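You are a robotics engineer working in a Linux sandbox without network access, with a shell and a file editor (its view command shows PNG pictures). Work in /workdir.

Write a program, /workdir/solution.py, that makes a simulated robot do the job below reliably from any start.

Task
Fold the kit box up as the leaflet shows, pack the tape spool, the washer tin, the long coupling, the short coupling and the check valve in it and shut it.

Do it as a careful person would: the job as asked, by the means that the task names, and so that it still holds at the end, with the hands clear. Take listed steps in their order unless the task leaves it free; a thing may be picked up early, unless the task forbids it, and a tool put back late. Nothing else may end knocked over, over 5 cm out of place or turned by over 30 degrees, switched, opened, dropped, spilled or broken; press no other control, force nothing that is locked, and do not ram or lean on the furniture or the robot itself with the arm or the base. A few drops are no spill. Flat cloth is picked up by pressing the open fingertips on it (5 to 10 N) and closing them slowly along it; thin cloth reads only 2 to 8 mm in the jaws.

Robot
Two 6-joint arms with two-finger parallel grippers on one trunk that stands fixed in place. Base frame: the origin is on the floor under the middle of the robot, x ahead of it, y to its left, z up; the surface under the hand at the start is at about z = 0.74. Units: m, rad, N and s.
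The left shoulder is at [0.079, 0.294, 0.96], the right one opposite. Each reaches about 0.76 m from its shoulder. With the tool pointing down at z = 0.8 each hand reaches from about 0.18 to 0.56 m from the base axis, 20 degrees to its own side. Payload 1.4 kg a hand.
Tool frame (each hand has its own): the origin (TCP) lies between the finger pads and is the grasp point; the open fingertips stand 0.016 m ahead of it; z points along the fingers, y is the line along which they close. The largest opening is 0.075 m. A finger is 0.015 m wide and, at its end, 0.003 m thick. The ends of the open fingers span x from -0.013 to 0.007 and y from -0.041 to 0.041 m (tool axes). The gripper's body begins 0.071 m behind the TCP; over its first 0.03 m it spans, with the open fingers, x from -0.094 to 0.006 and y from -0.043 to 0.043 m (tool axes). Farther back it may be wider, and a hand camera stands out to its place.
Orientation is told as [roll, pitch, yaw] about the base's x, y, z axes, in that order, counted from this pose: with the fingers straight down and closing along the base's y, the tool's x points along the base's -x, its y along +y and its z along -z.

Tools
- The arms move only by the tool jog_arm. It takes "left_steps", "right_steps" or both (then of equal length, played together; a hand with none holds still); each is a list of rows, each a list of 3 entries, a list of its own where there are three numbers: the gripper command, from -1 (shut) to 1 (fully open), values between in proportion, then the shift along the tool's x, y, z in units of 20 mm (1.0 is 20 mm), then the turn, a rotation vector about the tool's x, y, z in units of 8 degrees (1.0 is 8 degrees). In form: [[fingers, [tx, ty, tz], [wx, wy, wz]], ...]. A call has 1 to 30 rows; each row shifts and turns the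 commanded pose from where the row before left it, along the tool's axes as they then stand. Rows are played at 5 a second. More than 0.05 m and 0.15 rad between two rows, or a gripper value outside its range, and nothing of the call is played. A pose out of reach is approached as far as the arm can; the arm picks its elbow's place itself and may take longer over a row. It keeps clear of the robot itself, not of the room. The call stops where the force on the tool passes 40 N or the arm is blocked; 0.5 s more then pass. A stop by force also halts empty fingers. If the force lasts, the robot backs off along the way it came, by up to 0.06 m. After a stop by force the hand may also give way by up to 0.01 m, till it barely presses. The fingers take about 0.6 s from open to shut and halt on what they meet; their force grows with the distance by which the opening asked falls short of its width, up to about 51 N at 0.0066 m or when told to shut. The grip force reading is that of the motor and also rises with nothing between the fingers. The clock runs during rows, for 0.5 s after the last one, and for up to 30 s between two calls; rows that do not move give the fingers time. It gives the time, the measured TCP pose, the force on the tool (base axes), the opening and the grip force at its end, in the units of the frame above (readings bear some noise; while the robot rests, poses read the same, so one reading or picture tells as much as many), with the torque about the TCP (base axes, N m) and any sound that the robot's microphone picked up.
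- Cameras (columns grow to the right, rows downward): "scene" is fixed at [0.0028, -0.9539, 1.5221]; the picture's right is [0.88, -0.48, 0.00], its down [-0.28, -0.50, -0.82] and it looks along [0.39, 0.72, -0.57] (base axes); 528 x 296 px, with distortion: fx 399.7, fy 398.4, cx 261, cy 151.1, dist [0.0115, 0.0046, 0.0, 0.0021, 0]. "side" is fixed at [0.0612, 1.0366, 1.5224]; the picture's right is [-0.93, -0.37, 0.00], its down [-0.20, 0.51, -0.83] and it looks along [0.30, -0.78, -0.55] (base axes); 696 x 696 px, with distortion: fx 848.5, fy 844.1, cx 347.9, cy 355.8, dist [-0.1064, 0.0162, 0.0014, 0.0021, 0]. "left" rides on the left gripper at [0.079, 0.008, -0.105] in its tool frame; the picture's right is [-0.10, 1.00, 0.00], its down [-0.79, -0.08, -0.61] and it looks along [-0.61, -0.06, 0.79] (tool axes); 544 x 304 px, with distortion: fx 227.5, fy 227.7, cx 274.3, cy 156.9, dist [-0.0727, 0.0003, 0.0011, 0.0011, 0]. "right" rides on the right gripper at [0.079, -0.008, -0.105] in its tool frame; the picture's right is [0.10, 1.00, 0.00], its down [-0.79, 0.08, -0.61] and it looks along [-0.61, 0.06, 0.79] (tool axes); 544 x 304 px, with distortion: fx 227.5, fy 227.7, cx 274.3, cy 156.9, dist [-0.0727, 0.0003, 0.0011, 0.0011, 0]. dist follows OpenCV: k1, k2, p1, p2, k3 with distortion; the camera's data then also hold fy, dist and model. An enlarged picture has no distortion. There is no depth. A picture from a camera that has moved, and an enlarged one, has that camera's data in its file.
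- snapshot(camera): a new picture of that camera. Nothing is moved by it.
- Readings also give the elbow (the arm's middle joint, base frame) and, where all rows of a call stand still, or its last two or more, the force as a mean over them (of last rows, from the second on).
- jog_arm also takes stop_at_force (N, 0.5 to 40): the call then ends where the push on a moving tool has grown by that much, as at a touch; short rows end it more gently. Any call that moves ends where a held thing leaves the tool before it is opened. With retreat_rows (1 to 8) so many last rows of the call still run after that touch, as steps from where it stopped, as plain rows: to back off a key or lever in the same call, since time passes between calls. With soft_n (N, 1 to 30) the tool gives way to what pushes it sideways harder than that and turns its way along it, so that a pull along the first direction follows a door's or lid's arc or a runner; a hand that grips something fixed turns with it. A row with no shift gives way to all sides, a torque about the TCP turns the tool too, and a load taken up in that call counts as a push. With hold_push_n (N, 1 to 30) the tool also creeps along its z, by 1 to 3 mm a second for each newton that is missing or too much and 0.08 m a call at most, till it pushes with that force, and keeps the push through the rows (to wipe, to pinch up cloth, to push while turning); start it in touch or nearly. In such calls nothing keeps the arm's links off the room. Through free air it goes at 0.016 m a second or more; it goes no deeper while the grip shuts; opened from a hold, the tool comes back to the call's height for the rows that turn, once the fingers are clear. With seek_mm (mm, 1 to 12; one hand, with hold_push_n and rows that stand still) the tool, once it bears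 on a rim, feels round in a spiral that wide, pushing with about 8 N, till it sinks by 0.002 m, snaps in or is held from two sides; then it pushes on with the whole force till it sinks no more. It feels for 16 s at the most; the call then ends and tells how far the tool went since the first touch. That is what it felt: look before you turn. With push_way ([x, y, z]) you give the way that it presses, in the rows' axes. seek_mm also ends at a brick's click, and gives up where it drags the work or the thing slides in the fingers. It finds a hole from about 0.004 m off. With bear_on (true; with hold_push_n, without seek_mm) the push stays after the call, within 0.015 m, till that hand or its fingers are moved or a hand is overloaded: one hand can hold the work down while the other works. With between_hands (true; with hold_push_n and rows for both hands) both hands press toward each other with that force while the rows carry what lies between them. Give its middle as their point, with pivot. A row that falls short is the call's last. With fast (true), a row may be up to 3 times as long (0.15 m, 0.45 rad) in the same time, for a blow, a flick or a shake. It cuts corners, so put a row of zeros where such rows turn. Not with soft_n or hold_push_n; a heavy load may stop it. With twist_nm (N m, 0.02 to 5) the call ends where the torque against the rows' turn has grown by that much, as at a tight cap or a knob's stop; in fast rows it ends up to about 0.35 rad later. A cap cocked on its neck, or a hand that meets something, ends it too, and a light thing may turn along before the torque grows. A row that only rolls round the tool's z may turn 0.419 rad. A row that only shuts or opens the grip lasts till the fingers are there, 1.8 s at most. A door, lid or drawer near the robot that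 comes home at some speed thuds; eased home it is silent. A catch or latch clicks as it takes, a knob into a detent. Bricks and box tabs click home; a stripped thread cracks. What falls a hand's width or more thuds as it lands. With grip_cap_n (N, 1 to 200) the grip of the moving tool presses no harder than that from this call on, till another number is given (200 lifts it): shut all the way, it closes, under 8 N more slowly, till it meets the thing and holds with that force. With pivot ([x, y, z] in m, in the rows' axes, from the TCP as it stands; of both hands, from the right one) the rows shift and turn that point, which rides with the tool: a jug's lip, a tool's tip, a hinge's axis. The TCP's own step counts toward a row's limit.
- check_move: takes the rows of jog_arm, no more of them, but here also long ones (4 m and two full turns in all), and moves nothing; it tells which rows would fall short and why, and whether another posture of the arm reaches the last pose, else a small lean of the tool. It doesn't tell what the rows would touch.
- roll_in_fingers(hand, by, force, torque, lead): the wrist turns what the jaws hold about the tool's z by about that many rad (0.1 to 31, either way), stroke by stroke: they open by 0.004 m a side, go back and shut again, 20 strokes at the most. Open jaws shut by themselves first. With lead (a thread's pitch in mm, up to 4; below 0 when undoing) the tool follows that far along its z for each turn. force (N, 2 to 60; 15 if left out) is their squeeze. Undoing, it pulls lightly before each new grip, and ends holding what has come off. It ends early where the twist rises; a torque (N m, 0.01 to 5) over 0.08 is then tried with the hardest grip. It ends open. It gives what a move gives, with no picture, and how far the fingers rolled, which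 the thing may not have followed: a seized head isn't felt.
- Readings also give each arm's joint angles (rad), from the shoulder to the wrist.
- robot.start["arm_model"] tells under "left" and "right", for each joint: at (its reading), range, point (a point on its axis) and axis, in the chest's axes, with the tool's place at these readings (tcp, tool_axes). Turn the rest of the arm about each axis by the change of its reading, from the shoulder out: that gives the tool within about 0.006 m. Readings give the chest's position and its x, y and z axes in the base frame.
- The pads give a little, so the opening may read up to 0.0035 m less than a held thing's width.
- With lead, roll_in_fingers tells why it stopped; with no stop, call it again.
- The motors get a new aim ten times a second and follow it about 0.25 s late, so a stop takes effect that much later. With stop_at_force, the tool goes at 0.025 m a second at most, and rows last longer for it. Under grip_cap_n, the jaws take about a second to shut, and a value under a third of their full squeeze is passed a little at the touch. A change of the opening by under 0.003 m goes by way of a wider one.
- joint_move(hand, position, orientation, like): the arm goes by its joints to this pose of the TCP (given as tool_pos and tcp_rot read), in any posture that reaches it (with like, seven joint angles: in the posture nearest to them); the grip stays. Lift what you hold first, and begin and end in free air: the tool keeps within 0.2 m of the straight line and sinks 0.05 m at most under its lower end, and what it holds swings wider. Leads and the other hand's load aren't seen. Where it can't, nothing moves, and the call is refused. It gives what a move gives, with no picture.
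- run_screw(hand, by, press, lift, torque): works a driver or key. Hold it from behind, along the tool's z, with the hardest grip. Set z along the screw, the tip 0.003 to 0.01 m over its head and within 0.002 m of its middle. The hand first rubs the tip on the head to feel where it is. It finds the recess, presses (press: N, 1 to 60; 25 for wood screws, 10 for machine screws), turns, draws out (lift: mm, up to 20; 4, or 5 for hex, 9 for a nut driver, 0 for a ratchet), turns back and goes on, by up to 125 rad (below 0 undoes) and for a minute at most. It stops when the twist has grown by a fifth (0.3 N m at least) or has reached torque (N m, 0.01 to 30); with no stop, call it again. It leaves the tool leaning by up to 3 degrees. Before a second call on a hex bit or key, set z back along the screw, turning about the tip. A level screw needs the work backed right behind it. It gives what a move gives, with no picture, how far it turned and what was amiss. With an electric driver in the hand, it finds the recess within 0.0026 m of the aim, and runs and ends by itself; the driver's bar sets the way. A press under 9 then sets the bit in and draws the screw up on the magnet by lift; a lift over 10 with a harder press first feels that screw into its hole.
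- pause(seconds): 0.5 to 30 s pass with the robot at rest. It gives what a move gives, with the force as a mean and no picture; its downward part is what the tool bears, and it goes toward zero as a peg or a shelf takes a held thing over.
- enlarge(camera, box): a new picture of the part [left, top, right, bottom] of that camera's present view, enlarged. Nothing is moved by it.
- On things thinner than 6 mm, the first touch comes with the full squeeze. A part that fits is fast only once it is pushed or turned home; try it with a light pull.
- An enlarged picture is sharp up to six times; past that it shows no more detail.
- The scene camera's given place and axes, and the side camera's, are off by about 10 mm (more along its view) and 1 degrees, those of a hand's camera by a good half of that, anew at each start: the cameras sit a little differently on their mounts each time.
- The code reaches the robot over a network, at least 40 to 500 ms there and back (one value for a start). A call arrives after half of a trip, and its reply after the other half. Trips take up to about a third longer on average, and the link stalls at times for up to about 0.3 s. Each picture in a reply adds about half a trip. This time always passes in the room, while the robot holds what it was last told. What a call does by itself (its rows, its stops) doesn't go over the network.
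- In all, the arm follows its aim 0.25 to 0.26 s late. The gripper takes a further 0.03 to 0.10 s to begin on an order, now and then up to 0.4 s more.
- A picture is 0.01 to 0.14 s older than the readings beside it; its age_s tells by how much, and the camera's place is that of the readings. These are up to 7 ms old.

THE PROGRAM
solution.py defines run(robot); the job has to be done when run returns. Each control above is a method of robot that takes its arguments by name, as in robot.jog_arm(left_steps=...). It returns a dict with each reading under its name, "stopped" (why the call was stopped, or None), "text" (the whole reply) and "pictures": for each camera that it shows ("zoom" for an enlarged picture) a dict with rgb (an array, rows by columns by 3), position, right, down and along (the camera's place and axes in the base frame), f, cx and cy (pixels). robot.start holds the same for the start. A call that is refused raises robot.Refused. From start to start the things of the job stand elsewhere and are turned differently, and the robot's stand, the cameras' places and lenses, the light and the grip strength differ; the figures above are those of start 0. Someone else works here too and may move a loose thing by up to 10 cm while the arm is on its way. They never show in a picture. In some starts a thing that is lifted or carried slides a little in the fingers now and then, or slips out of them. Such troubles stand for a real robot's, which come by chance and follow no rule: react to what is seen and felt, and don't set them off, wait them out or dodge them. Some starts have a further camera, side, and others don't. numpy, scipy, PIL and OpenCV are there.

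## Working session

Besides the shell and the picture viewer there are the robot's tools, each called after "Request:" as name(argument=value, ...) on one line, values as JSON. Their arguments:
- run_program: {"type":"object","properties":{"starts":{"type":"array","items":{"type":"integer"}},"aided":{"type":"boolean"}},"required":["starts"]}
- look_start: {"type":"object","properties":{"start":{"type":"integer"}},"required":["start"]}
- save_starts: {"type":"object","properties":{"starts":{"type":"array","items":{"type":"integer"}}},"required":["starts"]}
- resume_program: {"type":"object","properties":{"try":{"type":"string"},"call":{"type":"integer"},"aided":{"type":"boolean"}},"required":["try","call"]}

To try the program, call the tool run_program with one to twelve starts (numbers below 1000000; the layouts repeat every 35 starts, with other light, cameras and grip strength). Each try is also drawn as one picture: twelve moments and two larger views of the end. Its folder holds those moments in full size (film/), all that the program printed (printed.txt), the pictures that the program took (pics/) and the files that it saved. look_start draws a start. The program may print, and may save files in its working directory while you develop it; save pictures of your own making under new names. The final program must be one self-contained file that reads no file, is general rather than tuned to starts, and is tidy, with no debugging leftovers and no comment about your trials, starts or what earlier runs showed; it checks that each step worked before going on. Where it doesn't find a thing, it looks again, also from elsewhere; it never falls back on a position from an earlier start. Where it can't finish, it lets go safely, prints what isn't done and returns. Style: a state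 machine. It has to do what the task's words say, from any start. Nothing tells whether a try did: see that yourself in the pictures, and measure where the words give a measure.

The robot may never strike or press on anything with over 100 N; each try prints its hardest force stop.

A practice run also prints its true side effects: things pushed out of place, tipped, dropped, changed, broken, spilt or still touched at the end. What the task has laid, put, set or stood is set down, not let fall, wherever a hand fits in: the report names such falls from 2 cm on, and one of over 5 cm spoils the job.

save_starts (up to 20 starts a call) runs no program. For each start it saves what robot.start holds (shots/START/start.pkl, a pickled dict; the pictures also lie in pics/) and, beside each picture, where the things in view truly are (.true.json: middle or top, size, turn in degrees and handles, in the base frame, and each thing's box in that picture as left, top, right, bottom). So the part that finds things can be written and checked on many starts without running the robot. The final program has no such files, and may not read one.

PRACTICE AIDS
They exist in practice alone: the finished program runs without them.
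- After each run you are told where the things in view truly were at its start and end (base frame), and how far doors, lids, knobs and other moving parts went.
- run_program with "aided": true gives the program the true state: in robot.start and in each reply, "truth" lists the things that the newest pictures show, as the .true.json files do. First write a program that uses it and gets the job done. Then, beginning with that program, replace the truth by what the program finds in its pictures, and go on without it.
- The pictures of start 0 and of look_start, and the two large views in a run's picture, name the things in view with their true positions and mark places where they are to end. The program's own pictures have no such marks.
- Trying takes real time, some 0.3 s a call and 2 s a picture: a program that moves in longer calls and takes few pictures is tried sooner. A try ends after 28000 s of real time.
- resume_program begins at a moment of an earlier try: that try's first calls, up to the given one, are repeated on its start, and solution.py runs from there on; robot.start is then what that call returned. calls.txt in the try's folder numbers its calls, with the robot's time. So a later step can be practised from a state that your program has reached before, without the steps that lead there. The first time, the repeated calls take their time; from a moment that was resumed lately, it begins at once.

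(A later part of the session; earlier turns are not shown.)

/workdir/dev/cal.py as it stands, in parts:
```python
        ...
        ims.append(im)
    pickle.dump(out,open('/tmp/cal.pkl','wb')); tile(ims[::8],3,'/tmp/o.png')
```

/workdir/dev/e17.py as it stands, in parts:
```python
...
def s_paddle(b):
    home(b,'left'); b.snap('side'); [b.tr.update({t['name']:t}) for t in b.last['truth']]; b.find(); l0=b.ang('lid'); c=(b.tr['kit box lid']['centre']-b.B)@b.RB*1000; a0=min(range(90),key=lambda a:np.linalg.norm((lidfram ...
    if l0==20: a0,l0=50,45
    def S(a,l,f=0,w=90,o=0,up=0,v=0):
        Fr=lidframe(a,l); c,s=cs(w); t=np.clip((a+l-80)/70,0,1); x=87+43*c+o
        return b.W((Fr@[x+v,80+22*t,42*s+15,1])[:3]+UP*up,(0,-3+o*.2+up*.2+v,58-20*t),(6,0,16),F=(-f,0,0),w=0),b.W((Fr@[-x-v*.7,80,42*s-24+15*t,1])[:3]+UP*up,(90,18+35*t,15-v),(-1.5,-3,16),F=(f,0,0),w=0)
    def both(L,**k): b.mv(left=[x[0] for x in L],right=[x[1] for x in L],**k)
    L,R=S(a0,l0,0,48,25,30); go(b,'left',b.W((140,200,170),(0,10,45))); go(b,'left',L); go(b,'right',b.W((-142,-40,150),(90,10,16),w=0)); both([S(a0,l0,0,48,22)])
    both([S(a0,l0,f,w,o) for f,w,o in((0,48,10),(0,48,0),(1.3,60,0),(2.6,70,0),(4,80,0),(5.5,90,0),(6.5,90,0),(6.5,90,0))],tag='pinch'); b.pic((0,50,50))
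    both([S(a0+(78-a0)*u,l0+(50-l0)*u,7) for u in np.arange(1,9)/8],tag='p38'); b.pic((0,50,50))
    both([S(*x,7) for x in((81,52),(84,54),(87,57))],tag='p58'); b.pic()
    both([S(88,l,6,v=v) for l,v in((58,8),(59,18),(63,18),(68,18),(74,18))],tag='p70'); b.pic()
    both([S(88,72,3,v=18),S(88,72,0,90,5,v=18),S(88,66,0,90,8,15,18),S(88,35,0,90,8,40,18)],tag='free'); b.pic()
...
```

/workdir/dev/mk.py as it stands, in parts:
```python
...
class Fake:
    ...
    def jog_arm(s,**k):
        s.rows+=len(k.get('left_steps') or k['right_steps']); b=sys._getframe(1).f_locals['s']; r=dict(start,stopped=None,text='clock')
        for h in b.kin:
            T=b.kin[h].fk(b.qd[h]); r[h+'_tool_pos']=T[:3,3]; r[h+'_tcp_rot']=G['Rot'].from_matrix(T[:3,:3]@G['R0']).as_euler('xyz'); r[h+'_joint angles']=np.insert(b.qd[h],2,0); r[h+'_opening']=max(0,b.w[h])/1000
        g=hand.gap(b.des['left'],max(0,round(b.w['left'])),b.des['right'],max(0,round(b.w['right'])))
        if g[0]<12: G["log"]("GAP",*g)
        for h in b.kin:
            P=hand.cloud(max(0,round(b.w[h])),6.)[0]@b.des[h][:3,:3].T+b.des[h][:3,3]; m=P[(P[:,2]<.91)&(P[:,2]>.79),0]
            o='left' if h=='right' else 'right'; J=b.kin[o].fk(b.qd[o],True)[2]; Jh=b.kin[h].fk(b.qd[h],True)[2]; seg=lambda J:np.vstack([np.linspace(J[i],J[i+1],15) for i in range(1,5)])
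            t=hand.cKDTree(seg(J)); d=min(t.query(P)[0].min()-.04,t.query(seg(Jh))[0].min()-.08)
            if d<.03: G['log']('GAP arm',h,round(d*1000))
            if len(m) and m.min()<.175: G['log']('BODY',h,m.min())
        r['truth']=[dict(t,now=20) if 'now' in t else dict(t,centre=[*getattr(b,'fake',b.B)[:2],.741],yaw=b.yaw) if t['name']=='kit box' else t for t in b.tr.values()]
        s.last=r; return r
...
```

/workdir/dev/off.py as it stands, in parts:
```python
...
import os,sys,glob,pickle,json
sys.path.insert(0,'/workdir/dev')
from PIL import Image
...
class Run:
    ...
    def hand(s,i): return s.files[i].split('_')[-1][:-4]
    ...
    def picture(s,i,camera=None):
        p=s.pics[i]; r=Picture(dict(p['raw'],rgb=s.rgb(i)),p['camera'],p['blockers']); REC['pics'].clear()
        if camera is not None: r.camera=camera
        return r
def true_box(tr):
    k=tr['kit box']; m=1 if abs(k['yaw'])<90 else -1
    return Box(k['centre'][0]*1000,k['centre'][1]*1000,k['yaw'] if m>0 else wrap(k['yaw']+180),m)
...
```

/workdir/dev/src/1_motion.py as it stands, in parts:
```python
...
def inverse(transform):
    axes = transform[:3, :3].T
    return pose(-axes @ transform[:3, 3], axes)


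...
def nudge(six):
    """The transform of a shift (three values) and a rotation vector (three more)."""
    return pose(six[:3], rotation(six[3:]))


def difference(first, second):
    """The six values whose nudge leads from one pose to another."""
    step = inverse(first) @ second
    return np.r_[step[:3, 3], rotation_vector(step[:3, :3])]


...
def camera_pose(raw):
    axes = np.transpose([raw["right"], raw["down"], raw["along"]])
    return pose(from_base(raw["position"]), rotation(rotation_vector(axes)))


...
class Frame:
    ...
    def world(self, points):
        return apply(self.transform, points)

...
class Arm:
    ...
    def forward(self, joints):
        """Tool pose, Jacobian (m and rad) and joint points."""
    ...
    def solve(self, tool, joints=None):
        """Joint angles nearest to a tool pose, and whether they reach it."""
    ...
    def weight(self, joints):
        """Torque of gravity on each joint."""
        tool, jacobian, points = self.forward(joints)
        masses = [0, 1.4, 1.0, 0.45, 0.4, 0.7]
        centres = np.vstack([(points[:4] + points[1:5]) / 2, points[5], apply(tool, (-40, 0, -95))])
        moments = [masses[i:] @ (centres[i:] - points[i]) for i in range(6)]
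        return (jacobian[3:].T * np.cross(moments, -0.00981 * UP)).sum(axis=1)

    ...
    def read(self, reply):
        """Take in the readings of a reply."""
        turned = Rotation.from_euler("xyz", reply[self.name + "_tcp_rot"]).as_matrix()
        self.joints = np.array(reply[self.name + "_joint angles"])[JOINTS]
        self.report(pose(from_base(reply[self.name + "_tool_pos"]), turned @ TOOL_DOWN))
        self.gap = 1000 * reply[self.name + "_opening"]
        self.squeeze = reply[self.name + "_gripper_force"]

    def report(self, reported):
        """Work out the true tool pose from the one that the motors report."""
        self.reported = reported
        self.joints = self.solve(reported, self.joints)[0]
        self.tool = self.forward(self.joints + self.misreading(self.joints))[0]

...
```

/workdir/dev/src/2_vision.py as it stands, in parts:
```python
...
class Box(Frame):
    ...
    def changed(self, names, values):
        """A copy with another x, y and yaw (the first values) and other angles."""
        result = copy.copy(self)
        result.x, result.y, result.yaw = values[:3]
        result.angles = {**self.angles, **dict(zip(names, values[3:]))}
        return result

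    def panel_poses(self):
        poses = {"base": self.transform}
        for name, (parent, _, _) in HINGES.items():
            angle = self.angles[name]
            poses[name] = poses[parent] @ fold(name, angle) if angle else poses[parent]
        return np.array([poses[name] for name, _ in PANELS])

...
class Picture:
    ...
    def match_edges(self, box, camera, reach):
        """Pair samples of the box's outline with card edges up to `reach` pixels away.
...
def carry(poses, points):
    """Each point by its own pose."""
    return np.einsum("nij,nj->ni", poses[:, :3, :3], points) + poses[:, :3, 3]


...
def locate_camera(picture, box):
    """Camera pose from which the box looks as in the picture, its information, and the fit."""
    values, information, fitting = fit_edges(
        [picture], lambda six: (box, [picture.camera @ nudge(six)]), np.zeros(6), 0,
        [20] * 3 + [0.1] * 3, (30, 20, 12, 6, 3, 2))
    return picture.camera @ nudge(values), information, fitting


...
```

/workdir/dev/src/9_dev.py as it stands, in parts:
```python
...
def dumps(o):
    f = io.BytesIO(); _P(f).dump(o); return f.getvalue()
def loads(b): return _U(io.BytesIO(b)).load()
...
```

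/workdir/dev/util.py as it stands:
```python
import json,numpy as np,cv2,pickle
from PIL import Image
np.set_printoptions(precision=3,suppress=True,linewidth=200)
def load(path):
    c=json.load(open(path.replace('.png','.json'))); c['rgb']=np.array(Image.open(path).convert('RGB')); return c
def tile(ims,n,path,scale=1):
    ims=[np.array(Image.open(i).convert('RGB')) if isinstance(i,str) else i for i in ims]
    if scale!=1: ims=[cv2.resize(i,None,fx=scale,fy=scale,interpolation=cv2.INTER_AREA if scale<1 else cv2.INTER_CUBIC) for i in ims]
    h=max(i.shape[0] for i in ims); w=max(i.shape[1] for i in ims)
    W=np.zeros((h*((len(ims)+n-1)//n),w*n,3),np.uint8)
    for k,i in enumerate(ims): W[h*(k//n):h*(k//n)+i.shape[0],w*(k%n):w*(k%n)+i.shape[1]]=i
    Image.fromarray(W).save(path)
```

```bash
cd /workdir; cat > /tmp/t1.py <<'E'
import sys; sys.path.insert(0,'/workdir/dev')
from off import *
ALL=[]
for n in (13,7,17,10,2,9):
    R=Run(f'061_start{n}'); cr=[]; ER=[]
    for i,p in enumerate(R.pics):
        h=R.hand(i); a=[x for x in R.job.driver.arms if x.name==h][0]; c=R.calls[p['call']-1]; s=R.calls[p['call']]['arms'][h]
        if np.abs(s['wrench']).max()>0: continue
        a.read(c['r']); T=a.reported; q0=a.joints; a.report(camera_pose(p['raw'])@inverse(a.mount)); cr.append(np.linalg.norm((a.reported-T)[:3,3]))
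        ALL.append((a.solve(s['command'],a.joints)[0]-a.joints,s['heading'],a.weight(a.joints),a.joints-q0)); ER.append((a.reported-a.forward(s['wanted'])[0])[:3,3])
    print(n,'creep',np.round(cr[:14],1),'age',np.mean([p['raw']['age_s'] for p in R.pics]).round(2),'err',np.mean(ER,0).round(1),np.std(ER,0).round(1))
L,d,g,cr=[np.array(x) for x in zip(*ALL)]
for j in range(6):
    A=np.c_[d[:,j],d[:,j]*np.abs(g[:,j]),g[:,j],np.ones(len(d))]; x=np.linalg.lstsq(A,L[:,j]*1000,rcond=1e-4)[0]; print(j,x.round(2),'res',(A@x-L[:,j]*1000).std().round(1),'creep',(cr[:,j]*d[:,j]*1000).mean().round(1),(cr[:,j]*1000).std().round(1),'g',g[:,j].mean().round(2),g[:,j].std().round(2))
R=Run('061_start13')
for k,c in enumerate(R.calls[-26:]):
    if c['name']!='jog_arm': continue
    h='left' if 'left_steps' in c['args'] else 'right'; a=[x for x in R.job.driver.arms if x.name==h][0]; a.read(c['r']); s=c['arms'][h]
    print(h[0],len(c['args'][h+'_steps']),s['heading'],((a.joints-s['wanted'])*1000).round(),(a.reported-a.forward(s['wanted'])[0])[:3,3].round(1),s['wrench'][2])
    if k>14: break
E
python3 /tmp/t1.py
```

```text
13 creep [0.6 0.3 0.6 1.  1.8 1.  1.6 2.3 0.8 1.8 0.5 0.1 1.7 0.4] age 0.04 err [-0.1 -0.6 -0.6] [1.9 1.8 1.6]
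7 creep [0.2 1.  1.7 2.4 2.5 1.2 1.2 1.1 1.  0.2 0.6 1.4 0.4 0.8] age 0.12 err [-1.2  0.  -0.5] [1.9 1.8 1.2]
17 creep [0.5 0.2 1.2 2.2 1.2 1.  1.4 1.  0.8 0.6 0.5 0.2 1.1 0.8] age 0.03 err [-1.  -0.3 -0.5] [1.8 1.9 1.8]
10 creep [0.4 0.6 1.3 2.9 1.8 2.1 2.1 2.  0.7 1.2 0.3 0.3 2.  1.3] age 0.03 err [-0.7 -0.5 -0.9] [1.7 0.9 1.6]
2 creep [0.4 0.8 1.2 0.8 2.3 0.5 0.8 1.1 1.2 1.1 0.7 0.3 1.  0.4] age 0.04 err [-0.5  0.6 -1.3] [1.4 2.  1.5]
9 creep [0.4 0.7 0.6 1.2 1.3 1.  2.1 2.5 1.8 1.6 0.8 0.5 2.4 1. ] age 0.04 err [-0.6  0.3 -0.9] [1.6 1.6 1.4]
0 [ 4.79  0.    0.   -1.17] res 4.4 creep 0.0 1.8 g 0.0 0.0
1 [ 9.43  1.92 -0.92  4.14] res 6.5 creep 0.2 3.6 g 8.4 2.42
2 [  9.21   1.71   3.6  -21.61] res 9.5 creep 0.4 6.0 g 5.3 0.3
3 [19.58  4.16 -6.48  1.93] res 6.5 creep 1.3 3.9 g 0.31 0.29
4 [16.44  6.11 -6.79 -0.72] res 6.2 creep 1.4 2.7 g -0.02 0.12
5 [ 15.23 -71.51 125.23  -0.18] res 4.6 creep 2.7 4.0 g 0.0 0.01
l 6 [ 1.  1.  1. -1.  1.  1.] [ 6. -3.  8. 14.  1.  4.] [-6.1  1.2 -0.2] -4.0
l 4 [ 1.  1.  1. -1.  1.  1.] [ 6. -3. 10. 11.  2.  4.] [-6.2  1.8 -0.9] -10.0
l 4 [ 1.  1.  1. -1.  1.  1.] [ 7.  0.  9. 13.  5.  3.] [-6.8  2.1 -2. ] -20.0
l 4 [ 1.  1.  1. -1.  1.  1.] [ 6. -4. 10. 12.  4.  6.] [-5.8  1.8 -0.4] -4.0
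l 6 [ 1. -1. -1.  1.  1.  1.] [10. -6. -4. -3.  1. 11.] [-0.3 -5.3  3.1] 0.0
l 14 [ 1. -1.  1. -1. -1. -1.] [ 4.  1.  7. -0.  7. 11.] [-2.8  1.4 -2.1] 0.0
l 5 [ 1.  1.  1. -1. -1. -1.] [ 4. -4. 11. 13.  1.  5.] [-6.5  3.2 -1.3] 0.0
l 6 [ 1.  1.  1. -1. -1. -1.] [  5. -21.   4.  40.   1.   4.] [-7.  3.  6.] -4.0
l 4 [ 1.  1.  1. -1. -1. -1.] [  5. -20.   5.  40.   0.   3.] [-7.5  3.4  5.4] -10.0
l 4 [ 1.  1.  1. -1. -1. -1.] [  3. -19.   7.  43.   0.   2.] [-8.1  5.1  4.5] -20.0
l 5 [ 1.  1.  1. -1. -1. -1.] [  3. -22.   6.  38.  -1.   2.] [-6.6  3.5  6. ] -4.0
l 6 [ 1. -1. -1.  1. -1. -1.] [  2.   4.  -4. -15.  -2.   1.] [ 2.7 -3.9 -0.1] 0.0
l 12 [-1. -1.  1.  1.  1.  1.] [-1. -2.  9. -7.  0.  5.] [-1.2 -0.  -1.6] 0.0
```

```bash
cd /workdir; cat > /tmp/t2.py <<'E'
import sys; sys.path.insert(0,'/workdir/dev')
import off
from off import *
def precise(tr):
    b=true_box(tr); M={'kit box':(0,0),'kit box lid flap':(0,291.9),'kit box inner wall':(0,-160),'kit box lid':(0,199.2),'kit box front wall':(0,-102),'kit box back wall':(0,102),'kit box wall top':(0,-130.8)}
    n=[k for k in M if k in tr]
    return b.changed([],least_squares(lambda x:(b.changed([],x).world([(*M[k],0) for k in n])[:,:2]-[np.array(tr[k]['centre'][:2])*1000 for k in n]).ravel(),[b.x,b.y,b.yaw+.1]).x)
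OUT={}
for rim in (0,1,-1):
  off.RIM=rim
  for n in (13,10,2,9):
    R=Run(f'061_start{n}'); box=precise(R.pics[25]['truth']); V=[]
    for i,p in enumerate(R.pics):
        if p['truth']['kit box']['centre'][:2]!=R.pics[0]['truth']['kit box']['centre'][:2]: continue
        h=R.hand(i); a=[x for x in R.job.driver.arms if x.name==h][0]; a.read(R.calls[p['call']-1]['r']); a.report(camera_pose(p['raw'])@inverse(a.mount))
        if np.abs(R.calls[p['call']]['arms'][h]['wrench']).max()>0: continue
        pic=R.picture(i,a.tool@a.mount@nudge(a.mount_error)); cam,info,fit=locate_camera(pic,box)
        m=pic.match_edges(box,cam,2)
        if fit>.85 and len(m[0])>60: V.append(dict(h=h,q=a.joints,cam=cam,info=info,d=R.calls[p['call']]['arms'][h]['heading'],P=carry(box.panel_poses()[m[0]],m[1]),u=m[2],n=m[3],i=i,local=m[1]))
    OUT[rim,n]=(box,V,R.job.driver.arms); print(rim,n,len(V),np.round([box.x,box.y,box.yaw],2))
open('/tmp/cal.pkl','wb').write(dumps(OUT))
E
python3 /tmp/t2.py; cat > /tmp/t3.py <<'E'
import sys; sys.path.insert(0,'/workdir/dev')
from off import *
OUT=loads(open('/tmp/cal.pkl','rb').read())
def fit(V,a,parts):
    G=[a.weight(v['q']) for v in V]; Wh=[np.linalg.cholesky(np.linalg.inv(np.linalg.inv(v['info'])+np.diag([.5]*3+[.002]*3)**2)).T for v in V]; qm=np.mean([v['q'] for v in V],0)
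    S=dict(off=[.04]*6,mount=[5]*3+[.01]*3,flex=[1e-6,.005,.005,.04,.04,1e-6],back=[.005]*6,sg=[1e-6,1e-6,1e-6,.005,.005,1e-6],scale=[.02]*6,base=[10]*3+[.02]*3)
    sp=np.concatenate([S[p] for p in parts])
    def r(x):
        X=dict(zip(parts,(x*sp).reshape(-1,6))); g=lambda k:X.get(k,np.zeros(6))
        return np.array([w@difference(v['cam'],nudge(g('base'))@a.forward(v['q']+g('off')+g('flex')*gg+g('back')*v['d']+g('sg')*np.tanh(gg/.03)+g('scale')*(v['q']-qm))[0]@a.mount@nudge(g('mount'))) for v,w,gg in zip(V,Wh,G)]).ravel()
    x=np.zeros(len(sp))
    for _ in range(3):
        r0=r(x); J=np.transpose([(r(x+e*.01)-r0)/.01 for e in np.eye(len(x))]); x=x-np.linalg.solve(J.T@J+np.eye(len(x)),J.T@r0+x)
    return r(x).std(),dict(zip(parts,(x*sp).reshape(-1,6)))
if __name__=='__main__':
  for rim in (0,1,-1):
    for ex in ([],['flex'],['back'],['sg'],['scale'],['base'],['flex','back'],['flex','sg'],['flex','sg','back']):
        if rim and ex not in(['flex','sg','back'],[]): continue
        F=[fit([v for v in OUT[rim,n][1] if v['h']==a.name],a,['off','mount']+ex) for n in (13,10,2,9) for a in OUT[rim,n][2]]
        print(rim,ex,np.round([f[0] for f in F],2))
    if not rim:
      for f in F: print(*[(f[1][k]*1000).round().astype(int) for k in ('off','flex','sg','back')],f[1]['mount'][:3].round())
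E
python3 /tmp/t3.py
```

```text
0 13 29 [ 397.95 -115.61   -0.39]
0 10 30 [ 486.21 -127.48    5.58]
0 2 27 [494.39  20.44 -34.08]
0 9 28 [372.69 -12.39 -18.69]
1 13 29 [ 397.95 -115.61   -0.39]
1 10 30 [ 486.21 -127.48    5.58]
1 2 27 [494.39  20.44 -34.08]
1 9 28 [372.69 -12.39 -18.69]
-1 13 29 [ 397.95 -115.61   -0.39]
-1 10 30 [ 486.21 -127.48    5.58]
-1 2 27 [494.39  20.44 -34.08]
-1 9 28 [372.69 -12.39 -18.69]
0 [] [2.42 2.87 2.32 1.72 2.43 2.28 1.8  1.98]
0 ['flex'] [2.22 2.78 1.96 1.49 2.11 2.15 1.63 1.62]
0 ['back'] [2.07 2.27 2.14 1.44 2.   1.8  1.44 1.78]
0 ['sg'] [2.34 2.79 2.24 1.6  2.37 2.28 1.67 1.94]
0 ['scale'] [2.24 2.57 2.01 1.52 2.03 2.01 1.69 1.58]
0 ['base'] [1.14 1.11 1.03 1.09 1.26 1.03 0.98 0.91]
0 ['flex', 'back'] [1.99 2.19 1.85 1.3  1.82 1.62 1.3  1.47]
0 ['flex', 'sg'] [2.2  2.58 1.96 1.47 2.06 2.03 1.54 1.59]
0 ['flex', 'sg', 'back'] [1.99 2.09 1.84 1.26 1.79 1.58 1.27 1.41]
[ 23   5 -52 -10  42 -48] [0 1 7 3 0 0] [0 0 0 1 2 0] [-3  0  0 -1 -4 -4] [ 3.  0. -1.]
[-26  18   0  26 -17  61] [  0   0   0  -9 -61   0] [0 0 0 4 8 0] [-6 -2 -1 -5 -6 -5] [ 4.  4. -4.]
[ 13 -51  48 -57   8  -2] [ 0  3 -1  1 20  0] [0 0 0 3 0 0] [-1 -2 -1 -2 -1 -3] [ 1. -0. -8.]
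[ 10 -20  27 -19   1 -40] [ 0  1 -4  9  1  0] [0 0 0 3 4 0] [-3 -1  0 -2 -1 -3] [-4.  0. -1.]
[-19  33 -54  36 -39 -93] [  0   0   6   6 -38   0] [0 0 0 1 8 0] [-4 -1  0 -1 -1 -4] [ 0. -1. -5.]
[-12  53 -75  46   8 -39] [  0  -1   6   8 -45   0] [0 0 0 1 7 0] [-5 -2  1  2 -5 -4] [ -3.  12. -13.]
[-11 -21   8 -12 -20  55] [ 0  2  1  6 -9  0] [0 0 0 2 3 0] [-3 -3 -1 -2 -4 -4] [ 2. -4.  7.]
[-10 -42  22 -40 -50 -11] [ 0  3  0 14 35  0] [ 0  0  0  0 -6  0] [-1  0  1  0 -3 -3] [ 3. -4.  4.]
1 [] [2.43 2.88 2.23 1.67 2.5  2.37 1.79 1.91]
1 ['flex', 'sg', 'back'] [1.96 2.1  1.75 1.2  1.83 1.59 1.26 1.33]
-1 [] [2.44 2.86 2.44 1.78 2.38 2.23 1.84 2.05]
-1 ['flex', 'sg', 'back'] [2.03 2.09 1.96 1.34 1.78 1.59 1.32 1.51]
```

```bash
cd /workdir; ls; ls dev dev/src
```

```text
dev
pics
runs
shots
solution.py
start0
dev:
cal.py
e1.py
e10.py
e11.py
e12.py
e13.py
e14.py
e15.py
e16.py
e17.py
e18.py
e19.py
e2.py
e20.py
e3.py
e4.py
e5.py
e6.py
e7.py
e8.py
e9.py
hand.py
last.sh
lay.py
lib0.py
lib1.py
lib2.py
mk.py
off.py
offs.py
rk.py
src
util.py

dev/src:
1_motion.py
2_vision.py
3_job.py
9_dev.py
```

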